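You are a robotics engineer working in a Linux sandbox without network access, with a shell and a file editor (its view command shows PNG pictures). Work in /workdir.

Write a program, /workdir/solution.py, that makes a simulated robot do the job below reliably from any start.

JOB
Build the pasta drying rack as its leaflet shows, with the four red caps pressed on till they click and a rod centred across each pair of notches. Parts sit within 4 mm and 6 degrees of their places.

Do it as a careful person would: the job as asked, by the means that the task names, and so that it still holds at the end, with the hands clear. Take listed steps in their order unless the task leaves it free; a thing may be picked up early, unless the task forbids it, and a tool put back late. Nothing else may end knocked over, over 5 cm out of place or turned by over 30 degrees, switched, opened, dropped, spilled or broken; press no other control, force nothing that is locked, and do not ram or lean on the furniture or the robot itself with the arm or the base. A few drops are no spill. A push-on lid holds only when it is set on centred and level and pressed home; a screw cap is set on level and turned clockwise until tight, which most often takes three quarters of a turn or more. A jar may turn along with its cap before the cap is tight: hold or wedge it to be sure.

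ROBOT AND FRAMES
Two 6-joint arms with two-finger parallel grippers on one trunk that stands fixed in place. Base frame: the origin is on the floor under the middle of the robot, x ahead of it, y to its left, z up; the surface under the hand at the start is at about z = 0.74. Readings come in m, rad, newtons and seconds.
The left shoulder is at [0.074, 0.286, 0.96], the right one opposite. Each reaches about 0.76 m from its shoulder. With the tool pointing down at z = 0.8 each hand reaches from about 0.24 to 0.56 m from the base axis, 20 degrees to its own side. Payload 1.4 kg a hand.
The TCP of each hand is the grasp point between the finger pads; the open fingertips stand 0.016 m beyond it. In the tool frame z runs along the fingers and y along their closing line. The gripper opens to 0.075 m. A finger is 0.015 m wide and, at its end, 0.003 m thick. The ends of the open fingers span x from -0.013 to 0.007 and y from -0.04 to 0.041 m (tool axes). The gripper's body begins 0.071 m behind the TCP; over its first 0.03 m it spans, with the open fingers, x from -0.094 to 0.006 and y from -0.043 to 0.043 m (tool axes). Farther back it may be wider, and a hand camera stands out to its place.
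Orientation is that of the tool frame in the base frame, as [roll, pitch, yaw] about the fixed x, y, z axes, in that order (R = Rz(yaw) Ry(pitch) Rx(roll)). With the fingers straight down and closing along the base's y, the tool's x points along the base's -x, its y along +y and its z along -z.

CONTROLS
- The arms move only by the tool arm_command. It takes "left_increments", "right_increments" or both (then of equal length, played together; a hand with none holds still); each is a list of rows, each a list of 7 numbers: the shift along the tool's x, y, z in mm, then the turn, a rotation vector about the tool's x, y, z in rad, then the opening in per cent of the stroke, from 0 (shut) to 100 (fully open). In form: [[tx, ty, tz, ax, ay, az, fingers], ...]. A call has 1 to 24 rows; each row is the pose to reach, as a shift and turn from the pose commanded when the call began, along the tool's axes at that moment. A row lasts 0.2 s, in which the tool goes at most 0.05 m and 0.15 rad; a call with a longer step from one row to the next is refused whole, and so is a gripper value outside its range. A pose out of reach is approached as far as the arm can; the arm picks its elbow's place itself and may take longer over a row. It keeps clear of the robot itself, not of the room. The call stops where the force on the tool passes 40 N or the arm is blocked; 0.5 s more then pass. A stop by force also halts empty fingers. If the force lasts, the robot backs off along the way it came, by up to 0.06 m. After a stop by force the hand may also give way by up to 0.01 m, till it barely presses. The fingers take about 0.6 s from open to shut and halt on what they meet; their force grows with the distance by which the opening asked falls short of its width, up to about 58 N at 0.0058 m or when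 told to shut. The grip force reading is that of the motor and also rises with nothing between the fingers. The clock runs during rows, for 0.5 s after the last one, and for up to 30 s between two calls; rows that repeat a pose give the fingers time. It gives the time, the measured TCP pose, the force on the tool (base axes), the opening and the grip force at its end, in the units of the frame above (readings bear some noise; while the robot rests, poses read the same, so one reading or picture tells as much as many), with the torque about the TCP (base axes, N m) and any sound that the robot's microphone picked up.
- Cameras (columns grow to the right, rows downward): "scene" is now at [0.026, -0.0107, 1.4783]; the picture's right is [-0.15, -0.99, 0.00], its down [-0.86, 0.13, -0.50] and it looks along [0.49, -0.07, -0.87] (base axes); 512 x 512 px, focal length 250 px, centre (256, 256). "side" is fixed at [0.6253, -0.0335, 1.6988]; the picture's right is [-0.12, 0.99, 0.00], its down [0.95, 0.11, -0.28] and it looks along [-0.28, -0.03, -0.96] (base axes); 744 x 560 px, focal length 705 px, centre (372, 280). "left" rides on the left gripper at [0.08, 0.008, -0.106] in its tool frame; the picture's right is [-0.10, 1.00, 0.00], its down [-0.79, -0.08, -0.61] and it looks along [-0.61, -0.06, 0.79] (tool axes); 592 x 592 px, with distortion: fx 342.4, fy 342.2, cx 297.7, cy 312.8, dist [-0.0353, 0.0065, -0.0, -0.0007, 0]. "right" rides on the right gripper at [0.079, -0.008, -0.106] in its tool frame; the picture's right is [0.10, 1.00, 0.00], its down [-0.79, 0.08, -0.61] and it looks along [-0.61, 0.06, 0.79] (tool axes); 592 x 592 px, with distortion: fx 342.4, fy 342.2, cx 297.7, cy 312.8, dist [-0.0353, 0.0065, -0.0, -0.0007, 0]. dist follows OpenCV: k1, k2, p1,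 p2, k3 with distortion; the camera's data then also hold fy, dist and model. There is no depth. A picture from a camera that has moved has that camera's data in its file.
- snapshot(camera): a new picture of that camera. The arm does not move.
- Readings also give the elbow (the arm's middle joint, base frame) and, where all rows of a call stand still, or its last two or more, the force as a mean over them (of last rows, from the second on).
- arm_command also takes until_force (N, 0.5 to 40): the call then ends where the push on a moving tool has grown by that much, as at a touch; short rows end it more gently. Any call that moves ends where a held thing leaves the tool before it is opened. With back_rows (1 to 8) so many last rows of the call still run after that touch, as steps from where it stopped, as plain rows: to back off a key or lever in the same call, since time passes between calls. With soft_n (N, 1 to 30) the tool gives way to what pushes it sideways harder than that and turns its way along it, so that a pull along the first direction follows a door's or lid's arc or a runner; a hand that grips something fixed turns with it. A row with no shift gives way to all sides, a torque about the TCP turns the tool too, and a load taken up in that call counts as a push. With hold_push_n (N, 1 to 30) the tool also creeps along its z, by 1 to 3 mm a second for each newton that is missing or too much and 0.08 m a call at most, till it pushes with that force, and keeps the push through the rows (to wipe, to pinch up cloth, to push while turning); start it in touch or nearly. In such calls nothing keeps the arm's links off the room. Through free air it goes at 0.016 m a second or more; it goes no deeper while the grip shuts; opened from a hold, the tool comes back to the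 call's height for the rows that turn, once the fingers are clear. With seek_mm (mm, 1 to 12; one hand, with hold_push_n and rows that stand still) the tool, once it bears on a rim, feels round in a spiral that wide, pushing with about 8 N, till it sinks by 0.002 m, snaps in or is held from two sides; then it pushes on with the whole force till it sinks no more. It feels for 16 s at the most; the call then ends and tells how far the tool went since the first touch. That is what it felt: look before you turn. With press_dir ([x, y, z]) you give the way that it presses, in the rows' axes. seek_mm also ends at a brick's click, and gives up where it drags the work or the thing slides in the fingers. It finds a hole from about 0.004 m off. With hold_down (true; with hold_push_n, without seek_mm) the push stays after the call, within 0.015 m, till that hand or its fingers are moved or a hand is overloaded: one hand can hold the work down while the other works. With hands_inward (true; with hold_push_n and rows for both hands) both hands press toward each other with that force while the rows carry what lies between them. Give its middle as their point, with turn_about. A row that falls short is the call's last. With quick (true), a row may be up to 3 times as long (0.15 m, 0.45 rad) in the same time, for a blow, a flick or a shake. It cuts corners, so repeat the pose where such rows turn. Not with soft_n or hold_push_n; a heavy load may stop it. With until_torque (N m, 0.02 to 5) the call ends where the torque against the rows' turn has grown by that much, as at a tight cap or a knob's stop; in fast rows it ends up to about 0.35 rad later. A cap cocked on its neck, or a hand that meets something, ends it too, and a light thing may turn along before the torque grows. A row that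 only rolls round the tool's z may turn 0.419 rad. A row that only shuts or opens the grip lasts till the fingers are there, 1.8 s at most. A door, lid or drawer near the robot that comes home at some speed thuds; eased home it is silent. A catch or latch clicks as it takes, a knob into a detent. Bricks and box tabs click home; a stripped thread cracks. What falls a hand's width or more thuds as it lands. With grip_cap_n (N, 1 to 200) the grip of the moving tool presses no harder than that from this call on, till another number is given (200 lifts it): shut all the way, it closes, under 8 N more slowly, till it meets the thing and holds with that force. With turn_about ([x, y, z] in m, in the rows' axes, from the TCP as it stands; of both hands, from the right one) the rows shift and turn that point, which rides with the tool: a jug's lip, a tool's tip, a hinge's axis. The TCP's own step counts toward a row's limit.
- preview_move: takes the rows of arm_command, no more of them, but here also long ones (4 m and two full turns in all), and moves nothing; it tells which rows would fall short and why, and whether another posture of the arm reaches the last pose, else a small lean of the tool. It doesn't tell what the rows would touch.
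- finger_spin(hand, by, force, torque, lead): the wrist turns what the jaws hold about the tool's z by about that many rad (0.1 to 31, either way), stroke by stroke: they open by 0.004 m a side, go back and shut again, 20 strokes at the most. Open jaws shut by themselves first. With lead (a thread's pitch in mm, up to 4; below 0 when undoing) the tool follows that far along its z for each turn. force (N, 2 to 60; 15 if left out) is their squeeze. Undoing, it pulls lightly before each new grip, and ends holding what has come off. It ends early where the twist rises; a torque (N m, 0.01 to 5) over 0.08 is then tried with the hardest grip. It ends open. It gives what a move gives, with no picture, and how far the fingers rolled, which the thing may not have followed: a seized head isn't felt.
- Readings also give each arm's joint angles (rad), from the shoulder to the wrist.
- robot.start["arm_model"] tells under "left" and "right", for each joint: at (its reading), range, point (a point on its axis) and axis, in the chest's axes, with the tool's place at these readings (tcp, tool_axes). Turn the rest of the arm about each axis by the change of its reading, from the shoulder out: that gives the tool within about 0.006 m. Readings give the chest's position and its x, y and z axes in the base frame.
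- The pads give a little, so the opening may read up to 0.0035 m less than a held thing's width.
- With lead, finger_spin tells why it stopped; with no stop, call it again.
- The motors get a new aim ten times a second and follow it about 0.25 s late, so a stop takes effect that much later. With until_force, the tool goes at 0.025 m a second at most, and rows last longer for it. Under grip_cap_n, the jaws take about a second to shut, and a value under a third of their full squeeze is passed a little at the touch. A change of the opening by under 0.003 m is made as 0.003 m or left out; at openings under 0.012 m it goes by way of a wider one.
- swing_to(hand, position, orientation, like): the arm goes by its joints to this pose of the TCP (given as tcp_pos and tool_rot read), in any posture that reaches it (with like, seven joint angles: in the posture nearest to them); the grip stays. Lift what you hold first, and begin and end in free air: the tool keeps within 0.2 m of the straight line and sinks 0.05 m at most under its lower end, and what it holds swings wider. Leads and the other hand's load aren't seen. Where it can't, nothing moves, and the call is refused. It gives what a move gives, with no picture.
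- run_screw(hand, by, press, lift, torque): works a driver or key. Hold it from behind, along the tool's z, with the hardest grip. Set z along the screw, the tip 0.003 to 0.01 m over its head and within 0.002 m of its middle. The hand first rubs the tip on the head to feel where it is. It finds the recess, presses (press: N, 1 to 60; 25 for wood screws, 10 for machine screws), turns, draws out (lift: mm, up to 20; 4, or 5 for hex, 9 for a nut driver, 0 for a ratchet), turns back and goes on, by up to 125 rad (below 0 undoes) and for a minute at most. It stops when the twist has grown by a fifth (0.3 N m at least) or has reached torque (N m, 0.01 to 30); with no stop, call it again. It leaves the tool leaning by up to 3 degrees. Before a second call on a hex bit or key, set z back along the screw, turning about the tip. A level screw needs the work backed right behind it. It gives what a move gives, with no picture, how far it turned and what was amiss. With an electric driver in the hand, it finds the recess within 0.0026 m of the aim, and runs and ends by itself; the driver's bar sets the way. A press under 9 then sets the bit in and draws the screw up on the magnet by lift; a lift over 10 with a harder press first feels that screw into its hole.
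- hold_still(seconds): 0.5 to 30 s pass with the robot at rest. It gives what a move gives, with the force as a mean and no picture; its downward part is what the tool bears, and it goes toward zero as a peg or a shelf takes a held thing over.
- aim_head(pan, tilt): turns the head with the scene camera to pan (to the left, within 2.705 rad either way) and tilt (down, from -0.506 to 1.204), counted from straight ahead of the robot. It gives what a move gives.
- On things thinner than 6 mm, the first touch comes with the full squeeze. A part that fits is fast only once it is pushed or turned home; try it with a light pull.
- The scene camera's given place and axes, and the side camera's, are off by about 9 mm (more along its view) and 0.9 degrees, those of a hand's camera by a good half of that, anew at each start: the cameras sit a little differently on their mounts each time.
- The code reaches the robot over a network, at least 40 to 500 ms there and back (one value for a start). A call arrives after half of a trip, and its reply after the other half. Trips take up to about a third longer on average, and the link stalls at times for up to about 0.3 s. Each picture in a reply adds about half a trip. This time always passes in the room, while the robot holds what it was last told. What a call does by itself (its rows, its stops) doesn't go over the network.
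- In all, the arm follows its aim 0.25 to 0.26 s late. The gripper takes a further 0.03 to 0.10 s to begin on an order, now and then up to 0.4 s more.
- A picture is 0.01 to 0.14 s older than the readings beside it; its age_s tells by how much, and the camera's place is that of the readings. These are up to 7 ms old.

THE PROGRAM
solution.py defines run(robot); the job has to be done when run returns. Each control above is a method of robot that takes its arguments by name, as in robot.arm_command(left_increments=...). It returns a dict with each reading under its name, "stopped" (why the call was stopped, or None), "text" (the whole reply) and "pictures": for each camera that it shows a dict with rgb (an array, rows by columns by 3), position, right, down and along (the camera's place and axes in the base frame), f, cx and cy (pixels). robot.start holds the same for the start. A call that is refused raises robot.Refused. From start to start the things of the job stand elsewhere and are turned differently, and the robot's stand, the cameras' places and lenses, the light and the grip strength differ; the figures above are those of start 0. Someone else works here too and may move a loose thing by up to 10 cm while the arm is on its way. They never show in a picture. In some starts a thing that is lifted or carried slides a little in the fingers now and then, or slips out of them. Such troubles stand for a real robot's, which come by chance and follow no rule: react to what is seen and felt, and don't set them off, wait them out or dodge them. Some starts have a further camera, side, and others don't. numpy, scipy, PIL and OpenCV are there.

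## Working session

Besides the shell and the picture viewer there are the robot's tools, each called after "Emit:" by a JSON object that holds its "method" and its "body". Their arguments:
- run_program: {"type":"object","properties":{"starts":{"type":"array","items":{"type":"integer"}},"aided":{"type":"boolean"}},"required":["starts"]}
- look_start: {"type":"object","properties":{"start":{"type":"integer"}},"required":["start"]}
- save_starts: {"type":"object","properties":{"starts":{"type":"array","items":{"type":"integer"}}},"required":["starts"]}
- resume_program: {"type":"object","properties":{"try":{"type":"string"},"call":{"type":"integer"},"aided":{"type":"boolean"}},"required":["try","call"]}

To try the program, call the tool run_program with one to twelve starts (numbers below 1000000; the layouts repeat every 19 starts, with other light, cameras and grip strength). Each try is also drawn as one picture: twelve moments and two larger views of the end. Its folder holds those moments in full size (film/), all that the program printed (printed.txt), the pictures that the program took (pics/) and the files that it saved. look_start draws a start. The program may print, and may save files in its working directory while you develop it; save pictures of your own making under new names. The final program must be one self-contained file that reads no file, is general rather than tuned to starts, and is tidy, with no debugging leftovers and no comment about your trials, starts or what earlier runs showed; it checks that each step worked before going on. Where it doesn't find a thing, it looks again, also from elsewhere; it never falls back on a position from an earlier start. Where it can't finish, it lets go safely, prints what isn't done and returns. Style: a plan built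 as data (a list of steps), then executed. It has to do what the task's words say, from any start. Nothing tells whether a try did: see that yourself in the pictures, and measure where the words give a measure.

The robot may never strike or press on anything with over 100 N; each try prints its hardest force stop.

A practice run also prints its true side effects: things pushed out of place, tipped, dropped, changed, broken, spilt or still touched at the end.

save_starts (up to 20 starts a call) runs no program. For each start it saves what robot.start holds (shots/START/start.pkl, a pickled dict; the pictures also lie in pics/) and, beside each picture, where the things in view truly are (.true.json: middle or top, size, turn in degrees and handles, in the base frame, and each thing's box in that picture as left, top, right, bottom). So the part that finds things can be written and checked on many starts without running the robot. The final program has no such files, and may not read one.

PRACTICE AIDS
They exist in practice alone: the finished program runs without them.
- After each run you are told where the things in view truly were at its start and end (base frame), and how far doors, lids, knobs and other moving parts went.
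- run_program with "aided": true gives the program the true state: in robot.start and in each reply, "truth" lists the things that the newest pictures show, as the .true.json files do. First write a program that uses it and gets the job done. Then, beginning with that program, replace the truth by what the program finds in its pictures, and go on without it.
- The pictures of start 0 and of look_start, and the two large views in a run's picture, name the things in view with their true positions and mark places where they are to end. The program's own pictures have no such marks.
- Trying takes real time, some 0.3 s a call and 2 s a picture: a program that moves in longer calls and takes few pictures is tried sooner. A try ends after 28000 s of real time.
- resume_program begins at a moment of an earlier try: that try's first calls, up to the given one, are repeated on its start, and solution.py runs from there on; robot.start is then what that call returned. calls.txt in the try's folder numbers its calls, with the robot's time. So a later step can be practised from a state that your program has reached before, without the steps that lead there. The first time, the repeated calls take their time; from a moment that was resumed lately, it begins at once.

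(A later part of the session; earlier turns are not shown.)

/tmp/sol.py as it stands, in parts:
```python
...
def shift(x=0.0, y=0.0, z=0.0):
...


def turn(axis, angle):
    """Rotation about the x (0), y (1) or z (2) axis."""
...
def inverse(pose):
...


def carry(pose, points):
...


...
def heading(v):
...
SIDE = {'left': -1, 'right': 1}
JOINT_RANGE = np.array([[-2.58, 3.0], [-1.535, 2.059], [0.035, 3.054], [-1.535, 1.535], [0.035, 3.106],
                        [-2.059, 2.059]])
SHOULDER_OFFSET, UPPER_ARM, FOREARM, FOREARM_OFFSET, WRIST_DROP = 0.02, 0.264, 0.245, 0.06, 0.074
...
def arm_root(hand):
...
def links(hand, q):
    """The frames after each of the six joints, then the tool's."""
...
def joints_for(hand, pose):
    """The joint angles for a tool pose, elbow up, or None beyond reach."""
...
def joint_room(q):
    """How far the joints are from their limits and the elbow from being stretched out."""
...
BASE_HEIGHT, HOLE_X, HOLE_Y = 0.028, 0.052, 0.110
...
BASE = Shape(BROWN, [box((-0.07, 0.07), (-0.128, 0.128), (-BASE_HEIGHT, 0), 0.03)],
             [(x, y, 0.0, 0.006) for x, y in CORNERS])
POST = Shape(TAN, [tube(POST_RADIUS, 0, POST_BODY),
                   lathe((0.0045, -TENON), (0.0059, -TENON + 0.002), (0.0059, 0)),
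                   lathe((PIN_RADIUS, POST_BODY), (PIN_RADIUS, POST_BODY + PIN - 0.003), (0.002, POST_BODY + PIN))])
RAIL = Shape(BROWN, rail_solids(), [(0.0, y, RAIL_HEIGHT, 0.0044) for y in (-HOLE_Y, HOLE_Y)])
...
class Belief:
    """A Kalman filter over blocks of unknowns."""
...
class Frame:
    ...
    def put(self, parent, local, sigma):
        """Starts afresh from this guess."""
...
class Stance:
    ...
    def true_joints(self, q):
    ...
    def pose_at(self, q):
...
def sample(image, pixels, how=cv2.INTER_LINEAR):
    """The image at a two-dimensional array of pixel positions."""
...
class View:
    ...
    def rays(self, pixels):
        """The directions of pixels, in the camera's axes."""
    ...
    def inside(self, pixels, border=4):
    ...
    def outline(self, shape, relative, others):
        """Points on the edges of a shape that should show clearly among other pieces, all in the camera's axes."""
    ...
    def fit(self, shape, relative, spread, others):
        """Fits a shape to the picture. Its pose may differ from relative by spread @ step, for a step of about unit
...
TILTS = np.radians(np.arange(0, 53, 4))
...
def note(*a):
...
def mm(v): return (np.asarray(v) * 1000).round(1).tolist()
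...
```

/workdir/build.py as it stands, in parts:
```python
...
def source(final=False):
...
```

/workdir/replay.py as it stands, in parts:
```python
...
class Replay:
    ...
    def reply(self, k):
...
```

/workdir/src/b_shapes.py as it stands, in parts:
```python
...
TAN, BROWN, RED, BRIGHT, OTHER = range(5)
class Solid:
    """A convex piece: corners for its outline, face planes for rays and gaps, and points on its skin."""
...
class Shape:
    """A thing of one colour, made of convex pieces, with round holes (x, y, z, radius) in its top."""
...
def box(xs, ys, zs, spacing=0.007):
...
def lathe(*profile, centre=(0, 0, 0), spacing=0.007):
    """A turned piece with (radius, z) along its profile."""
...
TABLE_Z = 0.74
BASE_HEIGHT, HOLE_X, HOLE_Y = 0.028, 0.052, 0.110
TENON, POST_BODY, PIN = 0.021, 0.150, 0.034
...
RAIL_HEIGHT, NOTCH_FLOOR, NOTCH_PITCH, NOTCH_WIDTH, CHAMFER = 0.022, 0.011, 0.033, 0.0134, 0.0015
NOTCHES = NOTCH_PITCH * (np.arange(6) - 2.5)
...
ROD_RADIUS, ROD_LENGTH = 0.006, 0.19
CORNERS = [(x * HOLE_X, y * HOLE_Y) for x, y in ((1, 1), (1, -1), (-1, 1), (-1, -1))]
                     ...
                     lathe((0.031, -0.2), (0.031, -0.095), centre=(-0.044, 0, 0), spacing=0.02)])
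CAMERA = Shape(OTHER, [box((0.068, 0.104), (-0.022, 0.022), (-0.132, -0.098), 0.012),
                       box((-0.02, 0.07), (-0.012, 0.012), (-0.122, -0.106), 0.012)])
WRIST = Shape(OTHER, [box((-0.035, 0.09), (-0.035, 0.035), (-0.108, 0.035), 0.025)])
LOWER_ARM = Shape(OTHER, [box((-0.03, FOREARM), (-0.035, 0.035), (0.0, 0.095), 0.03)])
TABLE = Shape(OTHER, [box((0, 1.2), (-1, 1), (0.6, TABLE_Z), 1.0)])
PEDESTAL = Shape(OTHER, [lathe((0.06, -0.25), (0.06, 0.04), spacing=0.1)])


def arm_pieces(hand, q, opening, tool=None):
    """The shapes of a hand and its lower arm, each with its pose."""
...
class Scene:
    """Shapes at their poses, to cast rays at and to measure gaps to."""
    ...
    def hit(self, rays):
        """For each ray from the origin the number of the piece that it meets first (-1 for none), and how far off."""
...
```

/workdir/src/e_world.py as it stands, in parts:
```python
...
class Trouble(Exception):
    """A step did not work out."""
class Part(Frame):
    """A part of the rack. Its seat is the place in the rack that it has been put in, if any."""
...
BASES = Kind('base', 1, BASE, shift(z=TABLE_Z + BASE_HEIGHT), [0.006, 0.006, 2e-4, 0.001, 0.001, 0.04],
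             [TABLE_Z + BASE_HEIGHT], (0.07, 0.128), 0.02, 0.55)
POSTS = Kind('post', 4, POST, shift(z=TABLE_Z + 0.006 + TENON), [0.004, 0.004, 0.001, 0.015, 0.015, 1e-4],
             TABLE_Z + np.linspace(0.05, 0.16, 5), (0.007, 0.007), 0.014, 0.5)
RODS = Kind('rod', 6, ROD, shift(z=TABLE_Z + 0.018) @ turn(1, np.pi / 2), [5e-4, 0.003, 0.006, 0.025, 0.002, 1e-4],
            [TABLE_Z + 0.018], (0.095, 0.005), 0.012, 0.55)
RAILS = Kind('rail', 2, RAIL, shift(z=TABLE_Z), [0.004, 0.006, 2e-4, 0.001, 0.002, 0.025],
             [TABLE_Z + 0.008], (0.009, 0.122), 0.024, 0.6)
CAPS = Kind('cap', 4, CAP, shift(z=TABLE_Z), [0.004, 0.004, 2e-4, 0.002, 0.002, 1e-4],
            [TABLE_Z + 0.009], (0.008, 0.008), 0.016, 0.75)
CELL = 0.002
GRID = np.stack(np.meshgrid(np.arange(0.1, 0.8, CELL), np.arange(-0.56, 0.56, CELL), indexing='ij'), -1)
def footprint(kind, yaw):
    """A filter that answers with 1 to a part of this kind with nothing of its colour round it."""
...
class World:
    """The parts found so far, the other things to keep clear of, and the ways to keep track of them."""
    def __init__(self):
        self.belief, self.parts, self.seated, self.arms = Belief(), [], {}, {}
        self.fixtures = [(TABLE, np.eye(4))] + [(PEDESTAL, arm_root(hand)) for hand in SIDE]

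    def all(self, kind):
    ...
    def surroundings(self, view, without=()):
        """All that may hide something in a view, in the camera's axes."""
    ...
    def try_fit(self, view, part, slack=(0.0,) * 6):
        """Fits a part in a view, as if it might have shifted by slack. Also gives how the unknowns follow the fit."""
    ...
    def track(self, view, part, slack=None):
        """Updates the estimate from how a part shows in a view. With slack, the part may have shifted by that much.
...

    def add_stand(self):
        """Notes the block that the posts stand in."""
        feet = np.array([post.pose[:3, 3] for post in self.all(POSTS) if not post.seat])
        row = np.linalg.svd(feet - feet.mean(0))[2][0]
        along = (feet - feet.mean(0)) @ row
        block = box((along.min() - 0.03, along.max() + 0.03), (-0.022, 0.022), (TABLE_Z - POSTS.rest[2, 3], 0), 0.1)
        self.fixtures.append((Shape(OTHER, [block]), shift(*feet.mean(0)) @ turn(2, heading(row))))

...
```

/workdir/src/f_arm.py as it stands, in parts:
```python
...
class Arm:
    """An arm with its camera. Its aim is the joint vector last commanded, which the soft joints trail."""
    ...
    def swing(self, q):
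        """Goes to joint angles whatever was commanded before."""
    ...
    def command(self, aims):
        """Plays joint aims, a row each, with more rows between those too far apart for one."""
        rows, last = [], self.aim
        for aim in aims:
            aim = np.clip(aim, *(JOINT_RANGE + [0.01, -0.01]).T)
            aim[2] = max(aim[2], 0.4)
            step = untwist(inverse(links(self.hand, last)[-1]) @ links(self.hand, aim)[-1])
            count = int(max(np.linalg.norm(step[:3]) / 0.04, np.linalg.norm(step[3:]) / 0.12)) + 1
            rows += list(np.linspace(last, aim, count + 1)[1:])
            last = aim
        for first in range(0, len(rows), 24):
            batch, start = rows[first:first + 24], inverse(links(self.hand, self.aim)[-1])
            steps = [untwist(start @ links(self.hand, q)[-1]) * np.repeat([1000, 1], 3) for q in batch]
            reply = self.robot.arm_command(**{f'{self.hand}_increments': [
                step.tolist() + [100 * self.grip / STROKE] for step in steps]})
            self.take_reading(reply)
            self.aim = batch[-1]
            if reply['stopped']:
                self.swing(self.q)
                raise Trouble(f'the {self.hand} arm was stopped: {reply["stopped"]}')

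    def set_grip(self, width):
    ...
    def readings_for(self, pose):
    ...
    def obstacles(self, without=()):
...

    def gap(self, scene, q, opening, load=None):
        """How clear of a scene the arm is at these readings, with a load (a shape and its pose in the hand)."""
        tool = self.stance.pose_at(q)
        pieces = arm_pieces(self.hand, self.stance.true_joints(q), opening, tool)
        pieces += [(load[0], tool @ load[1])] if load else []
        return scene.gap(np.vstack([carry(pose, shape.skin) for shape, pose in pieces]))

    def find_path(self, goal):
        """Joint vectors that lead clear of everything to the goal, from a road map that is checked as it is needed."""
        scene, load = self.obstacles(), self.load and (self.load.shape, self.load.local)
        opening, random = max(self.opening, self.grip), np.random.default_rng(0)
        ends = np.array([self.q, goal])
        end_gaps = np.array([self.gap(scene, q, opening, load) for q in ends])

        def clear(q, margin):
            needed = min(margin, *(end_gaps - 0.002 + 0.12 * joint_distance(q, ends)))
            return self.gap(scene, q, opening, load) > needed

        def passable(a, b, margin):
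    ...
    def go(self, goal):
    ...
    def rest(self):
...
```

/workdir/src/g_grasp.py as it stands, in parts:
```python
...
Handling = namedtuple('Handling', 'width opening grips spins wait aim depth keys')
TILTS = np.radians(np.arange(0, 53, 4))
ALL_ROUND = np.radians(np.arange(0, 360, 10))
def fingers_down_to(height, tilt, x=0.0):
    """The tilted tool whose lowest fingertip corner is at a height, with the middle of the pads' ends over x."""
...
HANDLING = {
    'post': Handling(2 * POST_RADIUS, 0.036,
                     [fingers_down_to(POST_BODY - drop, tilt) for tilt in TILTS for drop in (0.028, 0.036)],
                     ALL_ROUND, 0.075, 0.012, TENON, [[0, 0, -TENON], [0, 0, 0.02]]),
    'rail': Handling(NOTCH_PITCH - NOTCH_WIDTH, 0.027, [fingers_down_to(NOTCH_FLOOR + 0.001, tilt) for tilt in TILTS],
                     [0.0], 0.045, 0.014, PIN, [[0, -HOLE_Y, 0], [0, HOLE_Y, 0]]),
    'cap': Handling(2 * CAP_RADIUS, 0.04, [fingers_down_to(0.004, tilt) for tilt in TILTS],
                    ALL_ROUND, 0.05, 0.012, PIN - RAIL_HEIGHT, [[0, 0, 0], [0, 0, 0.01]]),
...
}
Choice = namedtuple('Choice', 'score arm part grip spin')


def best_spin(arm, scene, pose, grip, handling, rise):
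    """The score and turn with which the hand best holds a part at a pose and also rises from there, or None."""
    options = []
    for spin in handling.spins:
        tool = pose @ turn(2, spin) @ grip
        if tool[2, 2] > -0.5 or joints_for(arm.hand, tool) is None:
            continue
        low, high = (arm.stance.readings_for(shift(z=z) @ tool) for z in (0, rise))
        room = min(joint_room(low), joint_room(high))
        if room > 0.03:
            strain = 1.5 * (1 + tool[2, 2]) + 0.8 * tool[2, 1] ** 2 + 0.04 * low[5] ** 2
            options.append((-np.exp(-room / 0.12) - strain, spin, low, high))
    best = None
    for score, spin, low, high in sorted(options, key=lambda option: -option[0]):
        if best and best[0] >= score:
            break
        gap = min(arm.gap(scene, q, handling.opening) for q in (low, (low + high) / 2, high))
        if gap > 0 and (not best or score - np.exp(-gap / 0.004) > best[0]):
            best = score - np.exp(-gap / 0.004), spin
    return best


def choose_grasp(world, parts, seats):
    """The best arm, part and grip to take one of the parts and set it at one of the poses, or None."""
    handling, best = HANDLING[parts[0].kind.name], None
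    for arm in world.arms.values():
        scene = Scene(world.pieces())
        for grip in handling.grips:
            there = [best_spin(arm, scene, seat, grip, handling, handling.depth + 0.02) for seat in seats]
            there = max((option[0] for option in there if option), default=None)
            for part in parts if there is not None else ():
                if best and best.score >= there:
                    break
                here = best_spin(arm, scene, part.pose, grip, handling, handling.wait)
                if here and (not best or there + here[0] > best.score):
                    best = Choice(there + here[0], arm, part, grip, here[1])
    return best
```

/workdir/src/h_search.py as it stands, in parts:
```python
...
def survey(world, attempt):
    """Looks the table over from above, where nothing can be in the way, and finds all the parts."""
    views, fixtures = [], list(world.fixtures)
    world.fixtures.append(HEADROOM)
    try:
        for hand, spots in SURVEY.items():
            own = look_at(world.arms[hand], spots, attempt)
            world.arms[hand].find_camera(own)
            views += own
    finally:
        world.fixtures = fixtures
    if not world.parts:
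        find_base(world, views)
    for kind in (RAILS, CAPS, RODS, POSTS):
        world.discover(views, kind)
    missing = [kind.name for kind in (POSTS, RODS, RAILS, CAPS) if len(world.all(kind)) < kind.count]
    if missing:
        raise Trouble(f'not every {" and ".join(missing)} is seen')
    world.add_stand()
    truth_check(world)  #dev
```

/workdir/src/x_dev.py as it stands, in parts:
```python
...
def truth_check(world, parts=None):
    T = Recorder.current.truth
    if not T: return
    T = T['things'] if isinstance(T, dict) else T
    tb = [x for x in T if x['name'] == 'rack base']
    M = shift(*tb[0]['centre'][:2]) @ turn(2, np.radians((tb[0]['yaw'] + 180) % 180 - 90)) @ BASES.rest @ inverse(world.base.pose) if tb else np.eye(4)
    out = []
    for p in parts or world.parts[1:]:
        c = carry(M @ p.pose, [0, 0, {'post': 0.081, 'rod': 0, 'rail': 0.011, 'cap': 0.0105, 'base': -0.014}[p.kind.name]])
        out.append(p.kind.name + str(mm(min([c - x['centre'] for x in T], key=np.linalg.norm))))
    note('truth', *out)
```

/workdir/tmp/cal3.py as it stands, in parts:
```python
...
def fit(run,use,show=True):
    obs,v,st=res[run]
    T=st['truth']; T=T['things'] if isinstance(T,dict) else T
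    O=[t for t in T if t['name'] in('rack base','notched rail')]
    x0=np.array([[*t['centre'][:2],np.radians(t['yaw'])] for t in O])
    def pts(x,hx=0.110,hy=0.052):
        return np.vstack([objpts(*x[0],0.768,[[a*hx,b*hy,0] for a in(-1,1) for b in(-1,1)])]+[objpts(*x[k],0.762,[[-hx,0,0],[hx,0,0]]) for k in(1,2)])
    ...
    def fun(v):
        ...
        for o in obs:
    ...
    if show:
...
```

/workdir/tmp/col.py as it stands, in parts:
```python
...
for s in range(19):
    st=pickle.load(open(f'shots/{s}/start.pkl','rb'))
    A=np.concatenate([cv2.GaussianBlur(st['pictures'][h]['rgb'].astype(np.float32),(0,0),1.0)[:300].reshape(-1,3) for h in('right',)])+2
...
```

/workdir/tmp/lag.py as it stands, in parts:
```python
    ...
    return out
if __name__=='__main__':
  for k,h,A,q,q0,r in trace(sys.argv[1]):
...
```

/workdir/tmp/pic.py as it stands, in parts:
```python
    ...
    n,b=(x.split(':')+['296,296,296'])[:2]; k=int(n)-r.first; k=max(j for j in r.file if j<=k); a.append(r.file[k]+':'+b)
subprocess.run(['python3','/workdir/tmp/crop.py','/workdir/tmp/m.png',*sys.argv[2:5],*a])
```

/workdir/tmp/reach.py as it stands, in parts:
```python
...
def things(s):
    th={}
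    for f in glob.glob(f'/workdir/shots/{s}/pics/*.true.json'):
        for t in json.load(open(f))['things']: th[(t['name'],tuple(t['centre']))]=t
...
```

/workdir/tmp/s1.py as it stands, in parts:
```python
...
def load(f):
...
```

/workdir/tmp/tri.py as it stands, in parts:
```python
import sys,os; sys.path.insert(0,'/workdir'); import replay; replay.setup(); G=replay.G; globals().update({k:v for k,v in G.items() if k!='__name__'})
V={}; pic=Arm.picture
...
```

```bash
cd /workdir; python3 - <<'E'
import re
def sub(f,a,b,n=1):
    s=open(f).read(); assert s.count(a)>=1,(f,a); open(f,'w').write(s.replace(a,b) if n==0 else s.replace(a,b,n))
sub('src/b_shapes.py',"""TABLE = Shape(OTHER, [box((0, 1.2), (-1, 1), (0.6, TABLE_Z), 1.0)])
PEDESTAL = Shape(OTHER, [lathe((0.06, -0.25), (0.06, 0.04), spacing=0.1)])
""","""UPPER_LINK = Shape(OTHER, [box((-0.04, 0.04), (-0.04, 0.04), (0, UPPER_ARM), 1.0)])
SIGHT_LINE = np.linspace([0.07, 0, -0.09], [0.025, 0, -0.015], 12)
TABLE = Shape(OTHER, [box((0, 1.2), (-1, 1), (0.6, TABLE_Z), 1.0)])
TRUNK = Shape(OTHER, [box((-0.08, 0.178), (-0.46, 0.46), (0.79, 0.86), 1.0)])
NECK = Shape(OTHER, [lathe((0.05, 0.86), (0.05, 1.5), spacing=1.0)])
PEDESTAL = Shape(OTHER, [lathe((0.06, -0.1), (0.06, 0.04), spacing=1.0)])
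# The room that the leaflet takes where it leans behind the base, and the two bars of the rods' cradle.
LEAFLET = Shape(OTHER, [Solid([(x, y, z) for y in (-0.2, 0.3) for x, z in ((0.19, 0), (0.36, 0.3), (0.36, 0))], 1, 1.0)])
CRADLE = Shape(OTHER, [box((x - 0.006, x + 0.006), (-0.08, 0.08), (0, 0.017), 1.0) for x in (-0.06, 0.06)])
""")
sub('src/e_world.py',"""[(TABLE, np.eye(4))] + [(PEDESTAL, arm_root(hand)) for hand in SIDE]""",
"""[(shape, np.eye(4)) for shape in (TABLE, TRUNK, NECK)]
        self.fixtures += [(PEDESTAL, arm_root(hand)) for hand in SIDE]""")
s=open('src/e_world.py').read()
i=s.index('    def add_stand(self):')
s=s[:i]+'''    def add_furniture(self):
        """Notes the block that the posts stand in, the rods' cradle and the leaflet."""
        feet = np.array([post.pose[:3, 3] for post in self.all(POSTS)])
        row = np.linalg.svd(feet - feet.mean(0))[2][0]
        block = box((-0.108, 0.108), (-0.022, 0.022), (TABLE_Z - POSTS.rest[2, 3], 0), 1.0)
        rods = np.median([rod.pose for rod in self.all(RODS)], 0)
        self.fixtures += [(Shape(OTHER, [block]), shift(*feet.mean(0)) @ turn(2, heading(row))),
                          (CRADLE, shift(*rods[:2, 3], TABLE_Z) @ turn(2, heading(rods[:, 2]))),
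                          (LEAFLET, shift(*self.base.pose[:2, 3], TABLE_Z))]

    def from_above(self, views, colour, heights):
        """For each cell of the table, how much of a colour the views show there that no known thing accounts for."""
        total, weight = np.zeros((2,) + GRID.shape[:2], np.float32)
        for view in views:
            coarse = np.stack(np.meshgrid(*[np.arange(2, n, 5) for n in view.size]), -1)
            scene = Scene(self.surroundings(view))
            first, depth = scene.hit(view.rays(coarse.reshape(-1, 2)))
            depth = np.where(scene.colours[first] == colour, 0, np.minimum(depth, 9)).astype(np.float32)
            depth = cv2.erode(depth.reshape(coarse.shape[:2]), np.ones((2, 2)))
            for z in heights:
                seen = carry(inverse(view.pose), np.dstack([GRID, np.full(GRID.shape[:2], z)]))
                pixels, distance = view.pixels(seen), np.linalg.norm(seen, axis=-1)
                free = sample(depth, (pixels - 2) / 5, cv2.INTER_NEAREST) > distance - 0.02
                share = free * view.inside(pixels) / distance ** 2
                total += share * sample(view.maps[colour], pixels)
                weight += share
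        return total / (weight + 0.5 * len(heights))

    def candidates(self, views, kind):
        """Poses at which the views show something like an unknown part of this kind, the best first."""
        seen = self.from_above(views, kind.shape.colour, kind.heights)
        yaws = np.radians(np.arange(-88, 91, 2)) if kind.half[0] != kind.half[1] else [0.0]
        best, best_yaw = np.full((2,) + seen.shape, -1.0)
        for yaw in yaws:
            score = cv2.filter2D(seen, -1, footprint(kind, yaw), borderType=cv2.BORDER_CONSTANT)
            best, best_yaw = np.maximum(best, score), np.where(score > best, yaw, best_yaw)
        found = []
        while best.max() > 0.3 and len(found) < kind.count + 4:
            cell = np.unravel_index(best.argmax(), best.shape)
            found.append(shift(*GRID[cell]) @ turn(2, best_yaw[cell]) @ kind.rest)
            offsets = np.abs((GRID - GRID[cell]) @ turn(2, best_yaw[cell])[:2, :2])
            best[(offsets < np.multiply(kind.half, 1.5) + 0.01).all(-1)] = -1
        return found

    def agreement(self, views, part):
        """The share of a part's outline that the views bear out."""
        fits = [fit for fit, _ in (self.try_fit(view, part) for view in views) if fit]
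        return sum(fit.matched for fit in fits) / max(sum(len(fit.outline.points) for fit in fits), 40)

    def discover(self, views, kind):
        """Adds the parts of a kind that the views show and that are not known yet. They are fitted together, as they
        hide each other, and afresh in each round, so that a wrong guess leaves no trace in the estimate."""
        wanted, known, good, wrong = kind.count - len(self.all(kind)), list(self.parts), [], []
        before = self.belief.mean.copy(), self.belief.cov.copy()
        for last in [False] * 5 + [True] if wanted else ():
            guesses = [pose for pose in ([] if last else self.candidates(views, kind))
                       if all(np.linalg.norm(pose[:3, 3] - spot) > CELL / 2 for spot in wrong)]
            poses = ([part.pose for part in good] + guesses)[:wanted]
            self.belief.mean, self.belief.cov = (array.copy() for array in before)
            new = [Part(self.belief, kind, pose, kind.sigma) for pose in poses]
            self.parts = known + new
            for view, part in itertools.product(views, new):
                self.track(view, part)
            shares = [self.agreement(views, part) for part in new]
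            note(kind.name, *[(mm(part.pose[:2, 3]), round(float(share), 2)) for part, share in zip(new, shares)])  #dev
            settled, good = len(good) == len(new), [part for part, share in zip(new, shares) if share > kind.agreement]
            wrong += [pose[:3, 3] for pose, part in zip(poses, new) if part not in good]
            self.parts = known + good
            if settled or len(good) == wanted:
                return
'''
open('src/e_world.py','w').write(s)
sub('src/h_search.py','world.add_stand()','world.add_furniture()')
sub('src/f_arm.py','''    def gap(self, scene, q, opening, load=None):
        """How clear of a scene the arm is at these readings, with a load (a shape and its pose in the hand)."""
        tool = self.stance.pose_at(q)
        pieces = arm_pieces(self.hand, self.stance.true_joints(q), opening, tool)
        pieces += [(load[0], tool @ load[1])] if load else []
        return scene.gap(np.vstack([carry(pose, shape.skin) for shape, pose in pieces]))
''','''    def gap(self, scene, q, opening, extra):
        """How clear of a scene and of itself the arm is at these readings, with extra points in the tool's axes."""
        tool, true = self.stance.pose_at(q), self.stance.true_joints(q)
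        skins = [carry(tool, extra)] + [carry(pose, shape.skin) for shape, pose in
                                        arm_pieces(self.hand, true, opening, tool)]
        own = Scene([(UPPER_LINK, links(self.hand, true)[1])]).gap(np.vstack(skins[:-2]))
        return scene.gap(np.vstack(skins), own)
''')
sub('src/f_arm.py',"""scene, load = self.obstacles(), self.load and (self.load.shape, self.load.local)
""","""scene, load = self.obstacles(), carry(self.load.local, self.load.shape.skin) if self.load else np.zeros((0, 3))
""")
sub('src/f_arm.py',"""            if reply['stopped']:
                self.swing(self.q)
                raise Trouble(f'the {self.hand} arm was stopped: {reply["stopped"]}')
""","""            if reply['stopped'] or 'out of reach' in reply['text']:
                note(reply['text'].splitlines()[-2:], reply['text'].splitlines()[0])  #dev
                self.swing(self.q)
                raise Trouble(f'the {self.hand} arm was stopped: {reply["stopped"] or "out of reach"}')
""")
s=open('src/g_grasp.py').read()
s=s.replace("TILTS = np.radians(np.arange(0, 53, 4))","TILTS = np.radians(np.arange(-28, 53, 4))")
i=s.index("Choice = namedtuple")
s=s[:i]+'''Choice = namedtuple('Choice', 'score arm part grip spin')
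AWKWARD = -2.2


def best_spin(arm, scene, pose, grip, handling, rise):
    """The score and turn with which the hand best holds a part at a pose, sees it, and rises from there."""
    options, best = [], (-np.inf, 0.0)
    for spin in handling.spins:
        tool = pose @ turn(2, spin) @ grip
        if tool[2, 2] > -0.5 or joint_room(joints_for(arm.hand, tool)) < -0.1:
            continue
        low, high = (arm.stance.readings_for(shift(z=z) @ tool) for z in (0, rise))
        room = min(joint_room(low), joint_room(high))
        if room > 0.03:
            strain = 1.5 * (1 + tool[2, 2]) + 0.8 * tool[2, 1] ** 2 + 0.04 * low[5] ** 2
            options.append((-np.exp(-room / 0.12) - strain, spin, low, high))
    for score, spin, low, high in sorted(options, key=lambda option: -option[0]):
        gap, way = 1.0, list(np.linspace(high, low, int(rise / 0.03) + 2))
        while way and gap > 0 and score - np.exp(-gap / 0.004) > best[0]:
            gap = min(gap, arm.gap(scene, way.pop(), handling.opening, SIGHT_LINE))
        if gap > 0:
            best = max(best, (score - np.exp(-gap / 0.004), spin))
    return best


def holds(world, scene, kind, pose, rise):
    """The scores and the turns of holding a part at a pose, for each arm and each grip."""
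    handling = HANDLING[kind.name]
    return np.moveaxis([[best_spin(arm, scene, pose, grip, handling, rise) for grip in handling.grips]
                        for arm in world.arms.values()], 2, 0)


def choose_grasp(world, parts, there):
    """The best arm, part and grip, given the scores of each arm and grip where the part is to go."""
    handling, choices = HANDLING[parts[0].kind.name], []
    for part in parts:
        scores, spins = holds(world, Scene(world.pieces()), part.kind, part.pose, handling.wait)
        best = np.unravel_index((scores + there).argmax(), scores.shape)
        choices.append(Choice(scores[best] + there[best], list(world.arms.values())[best[0]], part,
                              handling.grips[best[1]], spins[best]))
    return max(choices, key=lambda choice: choice.score)


def free_spots(world, part):
    """Poses on the table before the base, among the places where the parts lay, with room round them."""
    scene = Scene([piece for piece in world.pieces([part]) if piece[0] is not TABLE])
    base, options = world.base.pose, []
    for x, y in itertools.product(np.arange(0.26, base[0, 3] - 0.08, 0.01), base[1, 3] + np.arange(-0.24, 0.1, 0.01)):
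        pose = shift(x, y) @ turn(2, heading(base[:, 0])) @ part.kind.rest
        skin = carry(pose, part.shape.skin)
        if (skin[:, :2] @ world.worktop[:, :2].T + world.worktop[:, 2]).max() < 0.012:
            options.append((scene.gap(skin, 0.04) - 0.1 * abs(x - 0.34), pose))
    spots = []
    for room, pose in sorted(options, key=lambda option: -option[0]):
        if room > 0.008 and all(np.linalg.norm((pose - spot)[:2, 3] * [1, 0.4]) > 0.02 for spot in spots):
            spots.append(pose)
    return spots[:6]


def choose_layover(world, part, there):
    """A grasp and a spot of the table to bring a part to, from which a second grasp takes it on more easily."""
    kind, options = part.kind, []
    here, spins = holds(world, Scene(world.pieces()), kind, part.pose, HANDLING[kind.name].wait)
    for spot in free_spots(world, part):
        scene = Scene(world.pieces([part]) + [(part.shape, spot)])
        between = holds(world, scene, kind, spot, HANDLING[kind.name].wait)[0]
        best = np.unravel_index((here + between).argmax(), here.shape)
        first, second = here[best] + between[best], (between + there).max()
        options.append((first + second, spot, Choice(min(first, second), list(world.arms.values())[best[0]], part,
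                                                     HANDLING[kind.name].grips[best[1]], spins[best])))
    return max(options, key=lambda option: option[0])[1:] if options else (None, None)
'''
open('src/g_grasp.py','w').write(s)
sub('src/e_world.py',"""                          (LEAFLET, shift(*self.base.pose[:2, 3], TABLE_Z))]
""","""                          (LEAFLET, shift(*self.base.pose[:2, 3], TABLE_Z))]
        self.worktop = ConvexHull(np.vstack([carry(part.pose, part.shape.skin)[:, :2] for part in self.parts])).equations
""")
sub('src/e_world.py',"self.belief, self.parts, self.seated, self.arms = Belief(), [], {}, {}","self.belief, self.parts, self.seated, self.arms, self.worktop = Belief(), [], {}, {}, None")
E
cat > tmp/p1.py <<'E'
import pickle,json,glob,time,sys
import sys; sys.path.insert(0,'/workdir'); import build as B; exec(compile(B.source(),'sol','exec'))
class R: pass
def build(s):
    r=R(); r.start=pickle.load(open(f'shots/{s}/start.pkl','rb')); W=World()
    for h in SIDE: W.arms[h]=Arm(r,W,h)
    T={}
    for f in glob.glob(f'shots/{s}/pics/*.true.json'):
        for t in json.load(open(f))['things']: T[(t['name'],tuple(t['centre']))]=t
    for name,kind in (('rack base',BASES),('rack post',POSTS),('drying rod',RODS),('notched rail',RAILS),('post cap',CAPS)):
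        for t in T.values():
            if t['name']==name: W.parts.append(Part(W.belief,kind,shift(*t['centre'][:2])@turn(2,np.radians((t['yaw']+180)%180-90))@kind.rest,kind.sigma))
    W.add_furniture(); return W
def d(c,kind): return '%s%d%s:%.1f'%(c.arm.hand[0],round(np.degrees(np.arctan2(-(kind.rest@c.grip)[0,2]*-1,-(kind.rest@c.grip)[2,2]))),'e' if kind is RODS and c.grip[2,3]<-0.05 else '',-c.score)
if __name__=='__main__':
  for s in map(int,sys.argv[1:]):
    W=build(s); B=W.base.pose; t=time.time(); out=[]
    seats={POSTS.name:[B@shift(*c) for c in CORNERS],RAILS.name:[B@shift(x,0,POST_BODY) for x in(HOLE_X,-HOLE_X)],CAPS.name:[B@shift(*c,POST_BODY+RAIL_HEIGHT) for c in CORNERS],RODS.name:[B@shift(0,y,POST_BODY+NOTCH_FLOOR+ROD_RADIUS)@turn(1,np.pi/2) for y in NOTCHES]}
    future=Scene(W.pieces(W.all(POSTS)+W.all(RAILS))+[(k.shape,p) for k in (POSTS,RAILS) for p in seats[k.name]])
    for cap in W.all(CAPS):
        f=holds(W,future,CAPS,cap.pose,0.2)[0].max(); f2=holds(W,future,CAPS,cap.pose,0.05)[0].max(); out.append('%.1f/%.1f'%(-f,-f2))
        if f<-1.3:
            spot,c=choose_layover(W,cap,0.0)
            if c: out.append('>'+d(c,CAPS)+str(spot[:2,3].round(2))); cap.put(None,spot,CAPS.sigma)
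    for kind in (POSTS,RAILS,CAPS,RODS):
        out.append('|')
        for seat in seats[kind.name]:
            free=[p for p in W.all(kind) if not p.seat]
            if not free: continue
            there=holds(W,Scene(W.pieces()),kind,seat,HANDLING[kind.name].depth+0.02)[0]
            c=choose_grasp(W,free,there); p=c.part; out.append(d(c,kind))
            if c.score<-1.8 and kind in (RAILS,CAPS):
                spot,c=choose_layover(W,p,there)
                if c: p.put(None,spot,kind.sigma); out.append('>'+d(c,kind)+str(spot[:2,3].round(2))+d(choose_grasp(W,[p],there),kind))
                else: out.append('>NOSPOT')
            p.put(None,seat,kind.sigma); p.seat=1
    print(s,*out,'%.0fs'%(time.time()-t),flush=True)
E
(OMP_NUM_THREADS=1 python3 tmp/p1.py 0 2 4 6 8 10 12 14 16 18 > tmp/o1.txt 2>&1 &  OMP_NUM_THREADS=1 python3 tmp/p1.py 1 3 5 7 9 11 13 15 17 > tmp/o2.txt 2>&1; wait); sort -n tmp/o1.txt tmp/o2.txt
```

```text
0 0.3/0.2 0.2/0.1 0.3/0.1 | r36:0.8 r20:0.3 r20:0.4 r20:0.4 | r32:1.5 l-28:inf >r0:1.6[ 0.33 -0.07]r20:1.1 | l32:1.0 r-24:0.8 l28:0.7 | r16e:0.7 r20e:0.8 r20e:0.8 l20e:0.8 l20e:0.7 l8:0.8 29s
1 0.7/0.5 0.2/0.1 0.2/0.1 | r40:1.1 r24:0.5 r28:0.6 r24:0.5 | r40:1.7 l-28:inf >r0:1.6[ 0.33 -0.09]r20:1.2 | l40:1.4 r28:1.0 r36:1.1 | r16:0.7 r12:0.8 r16:0.8 r16:1.0 l20:1.2 l16:1.3 25s
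2 0.3/0.1 inf/0.9 >r32:1.0[ 0.29 -0.12] 0.2/0.1 | r36:0.8 r20:0.4 r24:0.5 r32:0.7 | r32:1.5 r12:1.3 | l32:1.0 r24:0.8 r28:0.9 | r20e:0.8 r20e:0.8 r20e:0.9 l20e:0.8 l20e:0.8 l28e:0.9 27s
3 0.2/0.1 0.2/0.1 1.3/0.6 | r44:1.1 r20:0.4 r32:0.7 r28:0.6 | l-28:inf >r0:1.8[ 0.36 -0.02]r40:1.8 l-28:inf >r0:1.6[ 0.34 -0.04]r24:1.3 | l36:1.2 r24:0.7 r36:1.2 | l24e:0.9 l24e:0.9 l24e:0.8 l20e:0.7 l16e:0.7 l20e:0.8 23s
4 0.2/0.1 0.3/0.1 0.7/0.4 | r36:0.8 r16:0.3 r20:0.4 r24:0.5 | r32:1.5 l-28:inf >r0:1.6[ 0.33 -0.09]r20:1.1 | l32:1.0 r20:0.7 r28:0.9 | r24e:0.9 r24e:0.9 l24e:0.9 l20e:0.8 l20e:0.8 l20e:0.9 24s
5 0.3/0.1 0.2/0.1 0.3/0.2 | r40:1.0 r20:0.4 r28:0.6 r20:0.4 | l-28:inf >r0:1.7[ 0.36 -0.02]r40:1.7 l-28:inf >l0:1.6[ 0.34 -0.02]r24:1.2 | l36:1.1 r24:0.8 r36:1.0 | r24e:1.0 l24e:0.9 l20e:0.8 l20e:0.7 l20e:0.7 l20e:0.8 24s
6 0.2/0.1 0.5/0.3 0.6/0.4 | r36:0.8 r16:0.4 r20:0.4 r24:0.5 | r32:1.5 r12:1.2 | r44:1.3 r24:0.7 r28:0.8 | r16e:0.7 r12e:0.8 r20e:0.8 l24e:0.9 l20e:0.8 l24e:0.9 23s
7 0.3/0.2 0.6/0.4 0.2/0.1 | r24:0.5 r12:0.2 r12:0.3 r8:0.2 | l-28:inf >r0:1.6[ 0.31 -0.06]r20:1.2 l-28:inf >r-4:1.9[ 0.3  -0.05]r12:1.0 | r32:0.9 r16:0.6 r28:0.7 | r16e:0.7 r16e:0.7 r16:0.8 l8:0.8 l8:0.7 l8:0.6 30s
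8 0.2/0.1 0.4/0.2 0.4/0.3 | r36:0.8 r24:0.5 r24:0.5 r32:0.7 | r32:1.5 r20:1.1 | r40:1.4 r32:1.0 r24:0.8 | r20e:0.7 r20e:0.7 r20e:0.7 r20e:0.8 r24e:0.9 r28e:1.0 21s
9 0.2/0.1 0.5/0.3 0.2/0.1 | r40:0.9 r20:0.4 r24:0.6 r28:0.6 | r32:1.7 l-28:inf >l0:1.6[ 0.33 -0.01]r20:1.2 | r44:1.4 r24:0.7 r32:0.9 | l20e:1.0 l24e:0.9 l20e:0.8 l20e:0.7 l20e:0.7 l8:0.7 21s
10 inf/inf >r-28:1.6[ 0.27 -0.2 ] 0.2/0.2 0.9/0.6 | r36:0.9 r16:0.3 r24:0.5 r20:0.5 | l-28:inf >r0:inf[ 0.31 -0.03]l-28:inf l-28:inf >l-28:inf[ 0.31 -0.03]r16:1.4 | l24:0.8 r20:0.9 l24:1.0 | l20e:0.9 l16e:0.8 l8:0.7 l12:0.7 l12:0.6 l8:0.6 34s
11 0.4/0.3 0.5/0.4 0.3/0.1 | r36:0.9 r20:0.4 r20:0.4 r16:0.3 | r32:1.5 r12:1.4 | l36:1.2 r24:0.8 r32:0.8 | r20e:0.8 r20e:0.8 r20e:0.9 l24e:0.9 l20e:0.8 l24e:0.8 22s
12 0.6/0.4 inf/1.0 >r20:0.6[0.26 0.06] 0.2/0.1 | r36:0.8 r16:0.3 r20:0.4 r20:0.4 | l-28:inf >r0:1.6[ 0.34 -0.06]r28:1.5 l-28:inf >l-28:inf[ 0.28 -0.11]r12:1.3 | l24:0.8 r16:0.7 l-28:1.1 | r8:0.7 r8:0.8 l12:0.8 l8:0.7 l8:0.6 l8:0.6 32s
13 0.8/0.6 0.3/0.2 0.2/0.1 | r40:1.0 r20:0.4 r24:0.5 r20:0.5 | r36:1.6 l-28:inf >r0:1.6[ 0.34 -0.09]r20:1.1 | r48:1.4 r28:0.8 r40:1.1 | r24e:0.8 r20e:0.8 r20e:0.9 l24e:0.9 l20e:0.8 l24e:0.9 21s
14 0.2/0.2 0.4/0.3 0.2/0.1 | r40:1.0 r20:0.4 r28:0.6 r24:0.5 | r36:1.7 l-28:inf >r0:inf[ 0.31 -0.01]r16:1.5 | l36:1.0 r28:0.8 r32:0.9 | l20e:1.0 l20e:0.9 l20e:0.8 l20e:0.7 l20e:0.7 l8:0.7 25s
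15 inf/1.7 >r28:0.7[ 0.38 -0.32] 0.3/0.2 0.2/0.1 | r36:0.8 r20:0.4 r24:0.5 r28:0.6 | r32:1.5 r20:1.1 | r44:1.3 r24:0.8 r28:0.8 | r20e:0.7 r20e:0.8 r20e:0.8 l24e:0.9 l20e:0.8 l24e:0.8 24s
16 0.2/0.1 inf/0.7 >r24:0.7[ 0.31 -0.28] 0.3/0.2 | r28:0.6 r20:0.4 r16:0.4 r24:0.5 | r28:1.3 r12:1.1 | r40:1.2 r24:0.8 r20:0.7 | r12:0.6 r16:0.6 r16:0.7 r16:0.7 r20:0.8 r16:1.0 28s
17 0.2/0.1 0.7/0.4 0.7/0.5 | r40:0.9 r24:0.5 r24:0.5 r20:0.4 | r36:1.6 r12:1.7 | r48:1.5 r32:0.9 r32:0.9 | r20e:0.8 r20e:0.8 r20e:0.9 l24e:0.9 l20e:0.8 l24e:0.8 22s
18 0.4/0.2 0.2/0.1 inf/inf >l-28:inf[ 0.28 -0.27] | r40:1.0 r24:0.5 r24:0.5 r20:0.4 | r40:1.7 l-28:inf >r0:1.6[ 0.34 -0.07]r20:1.2 | l40:1.3 r32:1.0 r-24:1.0 | r24e:0.9 r20e:1.0 r28e:1.0 l28e:1.0 l24e:0.9 l28e:0.9 26s
```

```bash
cd /workdir; cat > tmp/p2.py <<'E'
import sys; sys.path.insert(0,'/workdir/tmp'); from p1 import *
import p1; globals().update(vars(p1))
def why(arm,scene,tool,opening):
    q=arm.stance.readings_for(tool)
    if joint_room(q)<0.03: return 'J'+('x' if q is None else str(np.argmin(np.minimum(q-JOINT_RANGE[:,0],JOINT_RANGE[:,1]-q)) if q[2]>0.56 else 'e'))+'  '
    out=[]
    for nm,pts in [(n,carry(po,sh.skin)) for n,(sh,po) in zip('ffpcwl',arm_pieces(arm.hand,q,opening,tool))]+[('s',carry(tool,SIGHT_LINE))]:
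        for s2,p2 in scene.pieces+([(UPPER_LINK,links(arm.hand,q)[1])] if nm not in 'wl' else []):
            out.append((Scene([(s2,p2)]).gap(pts),nm+{id(TRUNK):'T',id(TABLE):'t',id(BASE):'B',id(POST):'P',id(RAIL):'R',id(UPPER_LINK):'U',id(PEDESTAL):'D'}.get(id(s2),'?')))
    g,n=min(o for o in out if o[1] not in('ft',)); return '%s%-2d'%(n,max(-9,round(g*1000)))
for s in map(int,sys.argv[1:]):
    W=build(s); B=W.base.pose; H=HANDLING['rail']
    for p,c in zip(W.all(POSTS),CORNERS): p.put(None,B@shift(*c),POSTS.sigma)
    scene=Scene(W.pieces(W.all(RAILS))); G=H.grips[::2]
    print(s,'tilt      ',*['%-4d'%t for t in np.degrees(TILTS[::2]).round()])
    rows=[('far',B@shift(HOLE_X,0,POST_BODY+0.054)),('near',B@shift(-HOLE_X,0,POST_BODY+0.054))]+[('x%d'%(r.pose[0,3]*1000),r.pose) for r in W.all(RAILS)]+[('lay',B@shift(-0.095,0,-BASE_HEIGHT))]
    for n,pose in rows:
        for arm in W.arms.values(): print('  %-6s%-6s'%(n,arm.hand),*[why(arm,scene,pose@g,H.opening) for g in G])
E
python3 tmp/p2.py 10 12 14
```

```text
10 tilt       -28  -20  -12  -4   4    12   20   28   36   44   52  
  far   left   Jx   Jx   Jx   Jx   Jx   Jx   Jx   Jx   c?30 c?30 c?30
  far   right  Jx   Jx   Jx   Jx   Jx   Jx   Jx   c?30 c?30 c?30 c?30
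  near  left   Jx   Jx   Jx   Jx   Jx   J3   c?30 c?30 c?30 c?30 c?30
  near  right  Jx   Jx   Jx   Jx   J3   c?30 c?30 c?30 c?30 c?30 c?30
  x298  left   fB-9 fB4  fB17 wP9  cT5  cT-8 cT-9 cT-9 cT-9 cT9  wT0 
  x298  right  fB-9 fB4  fB17 cT20 cT5  cT-8 cT-9 cT-9 cT-9 cT9  wT-3
  x225  left   pB11 sT13 sT1  sT-9 sT-9 sT-9 cT-9 cT-9 cT-9 pT-9 cT-9
  x225  right  wP3  wP4  sT1  sT-9 sT-9 sT-9 cT-9 cT-9 cT-9 pT-9 cT-9
  lay   left   Je   fB-2 fB2  fB5  fB8  wP8  cT7  cT-5 cT10 fB18 wT6 
  lay   right  fB-9 fB-2 fB2  fB5  fB8  fB10 cT7  cT-5 cT10 fB18 wT8 
12 tilt       -28  -20  -12  -4   4    12   20   28   36   44   52  
  far   left   Jx   Jx   Jx   Jx   Jx   Jx   Jx   Jx   c?30 c?30 c?30
  far   right  Jx   Jx   Jx   Jx   Jx   Jx   Jx   c?30 c?30 c?30 c?30
  near  left   Jx   Jx   Jx   Jx   Jx   Jx   c?30 c?30 c?30 c?30 c?30
  near  right  Jx   Jx   Jx   Jx   J3   c?30 c?30 c?30 c?30 c?30 c?30
  x318  left   fB-9 fB2  fB8  fB13 fB19 cT8  cT-5 cT-9 cT-7 wT14 wT-1
  x318  right  fB-9 wP1  fB8  fB13 wP5  cT8  cT-5 cT-9 cT-7 wT12 wT-4
  x221  left   pB17 sT10 sT-2 sT-9 sT-9 sT-9 cT-9 cT-9 cT-9 pT-9 cT-9
  x221  right  wP-3 sT10 sT-2 sT-9 sT-9 sT-9 cT-9 cT-9 cT-9 pT-9 cT-9
  lay   left   Jx   fB-2 fB2  fB5  fB8  wP8  cT10 cT-2 cT13 fB18 wT9 
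  lay   right  fB-9 fB-2 fB2  fB5  fB8  fB10 cT10 cT-2 cT13 fB18 wT11
14 tilt       -28  -20  -12  -4   4    12   20   28   36   44   52  
  far   left   Jx   Jx   Jx   Jx   Jx   Jx   Jx   Jx   Je   c?30 c?30
  far   right  Jx   Jx   Jx   Jx   Jx   Jx   Jx   Jx   c?30 c?30 c?30
  near  left   Jx   Jx   Jx   Jx   Jx   Jx   c?30 c?30 c?30 c?30 c?30
  near  right  Jx   Jx   Jx   Jx   Jx   J3   c?30 c?30 c?30 c?30 c?30
  x355  left   Jx   Je   fB5  fB8  wP9  wP3  fB18 cT17 fB24 fB25 wT24
  x355  right  J3   fB1  fB5  fB8  fB12 fB15 fB18 cT17 fB24 fB25 wT25
  x252  left   wP-6 wP11 wP11 sT8  sT-6 sT-9 cT-9 cT-9 cT-9 cT-9 cT-9
  x252  right  pB16 pB21 cT19 sT8  sT-6 sT-9 cT-9 cT-9 cT-9 cT-9 cT-9
  lay   left   Jx   Je   fB2  fB5  fB8  wP8  fB13 fB15 fB18 fB18 fB18
  lay   right  Jx   fB-2 fB2  fB5  fB8  fB10 fB13 fB15 fB18 fB18 fB18
```

```bash
cd /workdir; python3 - <<'E'
def sub(f,a,b,n=1):
    s=open(f).read(); assert s.count(a)>=1,(f,a); open(f,'w').write(s.replace(a,b) if n==0 else s.replace(a,b,n))
sub('src/b_shapes.py',"""CAMERA = Shape(OTHER, [box((0.068, 0.104), (-0.022, 0.022), (-0.132, -0.098), 0.012),
""","""CAMERA = Shape(OTHER, [Solid(carry(shift(0.087, 0, -0.115) @ turn(1, -0.66),
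                                   list(itertools.product((-0.013, 0.013), (-0.022, 0.022), (-0.013, 0.013))))),
""")
sub('src/b_shapes.py',"[0.025, 0, -0.015], 12)","[0.04, 0, -0.04], 8)")
sub('src/g_grasp.py',"""[fingers_down_to(0.004, tilt) for tilt in TILTS],""","""[fingers_down_to(z, tilt) for tilt in TILTS for z in (0.005, 0.01)],""")
s=open('src/g_grasp.py').read()
i=s.index("def free_spots")
s=s[:i]+'''def free_spots(world, part):
    """Poses on the table before the base, among the places where the parts lay, with room round them."""
    scene = Scene([piece for piece in world.pieces([part]) if piece[0] is not TABLE])
    base, options, spots = world.base.pose, [], []
    for x, y in itertools.product(np.arange(-0.26, -0.09, 0.005), np.arange(-0.26, 0.1, 0.01)):
        pose = base @ shift(x, y, -BASE_HEIGHT)
        skin = carry(pose, part.shape.skin)
        if (skin[:, :2] @ world.worktop[:, :2].T + world.worktop[:, 2]).max() < 0.012:
            room = scene.gap(skin, 0.016 if part.kind is RAILS else 0.04)
            options += [(room - 0.1 * abs(pose[0, 3] - 0.35) - 0.01 * abs(y), pose)] * (room > 0.009)
    for _, pose in sorted(options, key=lambda option: -option[0]):
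        if all(np.linalg.norm((pose - spot)[:2, 3] * [1, 0.3]) > part.kind.border / 2 for spot in spots):
            spots.append(pose)
    return spots[:6]


def choose_layover(world, part, spots, later, there):
    """A spot, and a grasp to bring a part to it now, so that a second grasp can take it on among the later pieces."""
    kind, rise, options = part.kind, HANDLING[part.kind.name].wait, []
    here, spins = holds(world, Scene(world.pieces()), kind, part.pose, rise)
    for spot in spots:
        first = here + holds(world, Scene(world.pieces([part])), kind, spot, rise)[0]
        second = (there + holds(world, Scene(later + [(part.shape, spot)]), kind, spot, rise)[0]).max()
        best = np.unravel_index(first.argmax(), first.shape)
        options.append((first[best] + second, spot, Choice(min(first[best], second), list(world.arms.values())[best[0]],
                                                           part, HANDLING[kind.name].grips[best[1]], spins[best])))
    return max(options, key=lambda option: option[0])[1:] if options else (None, None)
'''
open('src/g_grasp.py','w').write(s)
s=open('tmp/p1.py').read()
i=s.index("    future=Scene"); j=s.index("    for kind in (POSTS,RAILS")
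s=s[:i]+'''    posts=[(POST,p) for p in seats['post']]; rails=[(RAIL,p) for p in seats['rail']]
    RL=sorted(W.all(RAILS),key=lambda r:-r.pose[0,3])
    def later(k,*wo): return W.pieces(W.all(POSTS)+RL[:k]+list(wo))+posts+rails[:k]
    for cap in W.all(CAPS):
        f=holds(W,Scene(later(2)),CAPS,cap.pose,0.15)[0].max(); out.append('%.1f'%(-f))
        if f<-1.1:
            spot,c=choose_layover(W,cap,free_spots(W,cap),later(2,cap),0.0)
            if c: out.append('>'+d(c,CAPS)+str(spot[:2,3].round(2))); cap.put(None,spot,CAPS.sigma)
    there=[holds(W,Scene(later(k)),RAILS,seats['rail'][k],0.054)[0] for k in (0,1)]
    sc=[(there[k]+holds(W,Scene(later(k)),RAILS,RL[k].pose,0.045)[0]).max() for k in (0,1)]; out.append('R %.1f %.1f'%(-sc[0],-sc[1]))
    if min(sc)<-1.9:
        for k in (0,1):
            if k==1 and sc[1]>-1.9: break
            spot,c=choose_layover(W,RL[k],free_spots(W,RL[k]) if k else [B@shift(x) for x in (0,-0.015)],later(k,RL[k]),there[k])
            if c: out.append('>'+d(c,RAILS)+str(spot[:2,3].round(2))); RL[k].put(None,spot,RAILS.sigma)
'''+s[j:]
s=s.replace("spot,c=choose_layover(W,p,there)","spot,c=choose_layover(W,p,free_spots(W,p),W.pieces([p]),there)").replace("for kind in (POSTS,RAILS,CAPS,RODS):","for kind in (POSTS,RAILS,CAPS):")
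open('tmp/p1.py','w').write(s)
E
(OMP_NUM_THREADS=1 python3 tmp/p1.py 0 2 4 6 8 10 12 14 16 18 > tmp/o1.txt 2>&1 &  OMP_NUM_THREADS=1 python3 tmp/p1.py 1 3 5 7 9 11 13 15 17 > tmp/o2.txt 2>&1; wait); sort -n tmp/o1.txt tmp/o2.txt | sed 's/  */ /g'
```

```text
 ~~~~~~~~~~^^^^^^^^^
 ~~~~~~~~~~^^^^^^^^^
 spot,c=choose_layover(W,RL[k],free_spots(W,RL[k]) if k else [B@shift(x) for x in (0,-0.015)],later(k,RL[k]),there[k])
 spot,c=choose_layover(W,RL[k],free_spots(W,RL[k]) if k else [B@shift(x) for x in (0,-0.015)],later(k,RL[k]),there[k])
 File "/workdir/tmp/p1.py", line 32, in <module>
 File "/workdir/tmp/p1.py", line 32, in <module>
 File "sol", line 1225, in free_spots
 File "sol", line 1225, in free_spots
Traceback (most recent call last):
Traceback (most recent call last):
TypeError: can't multiply sequence by non-int of type 'numpy.bool'
TypeError: can't multiply sequence by non-int of type 'numpy.bool'
1 0.6 0.1 0.1 R 1.7 1.4 | r40:1.1 r24:0.5 r28:0.6 r24:0.5 | r40:1.7 r16:1.4 | l40:1.1 r28:0.8 r36:0.9 12s
```

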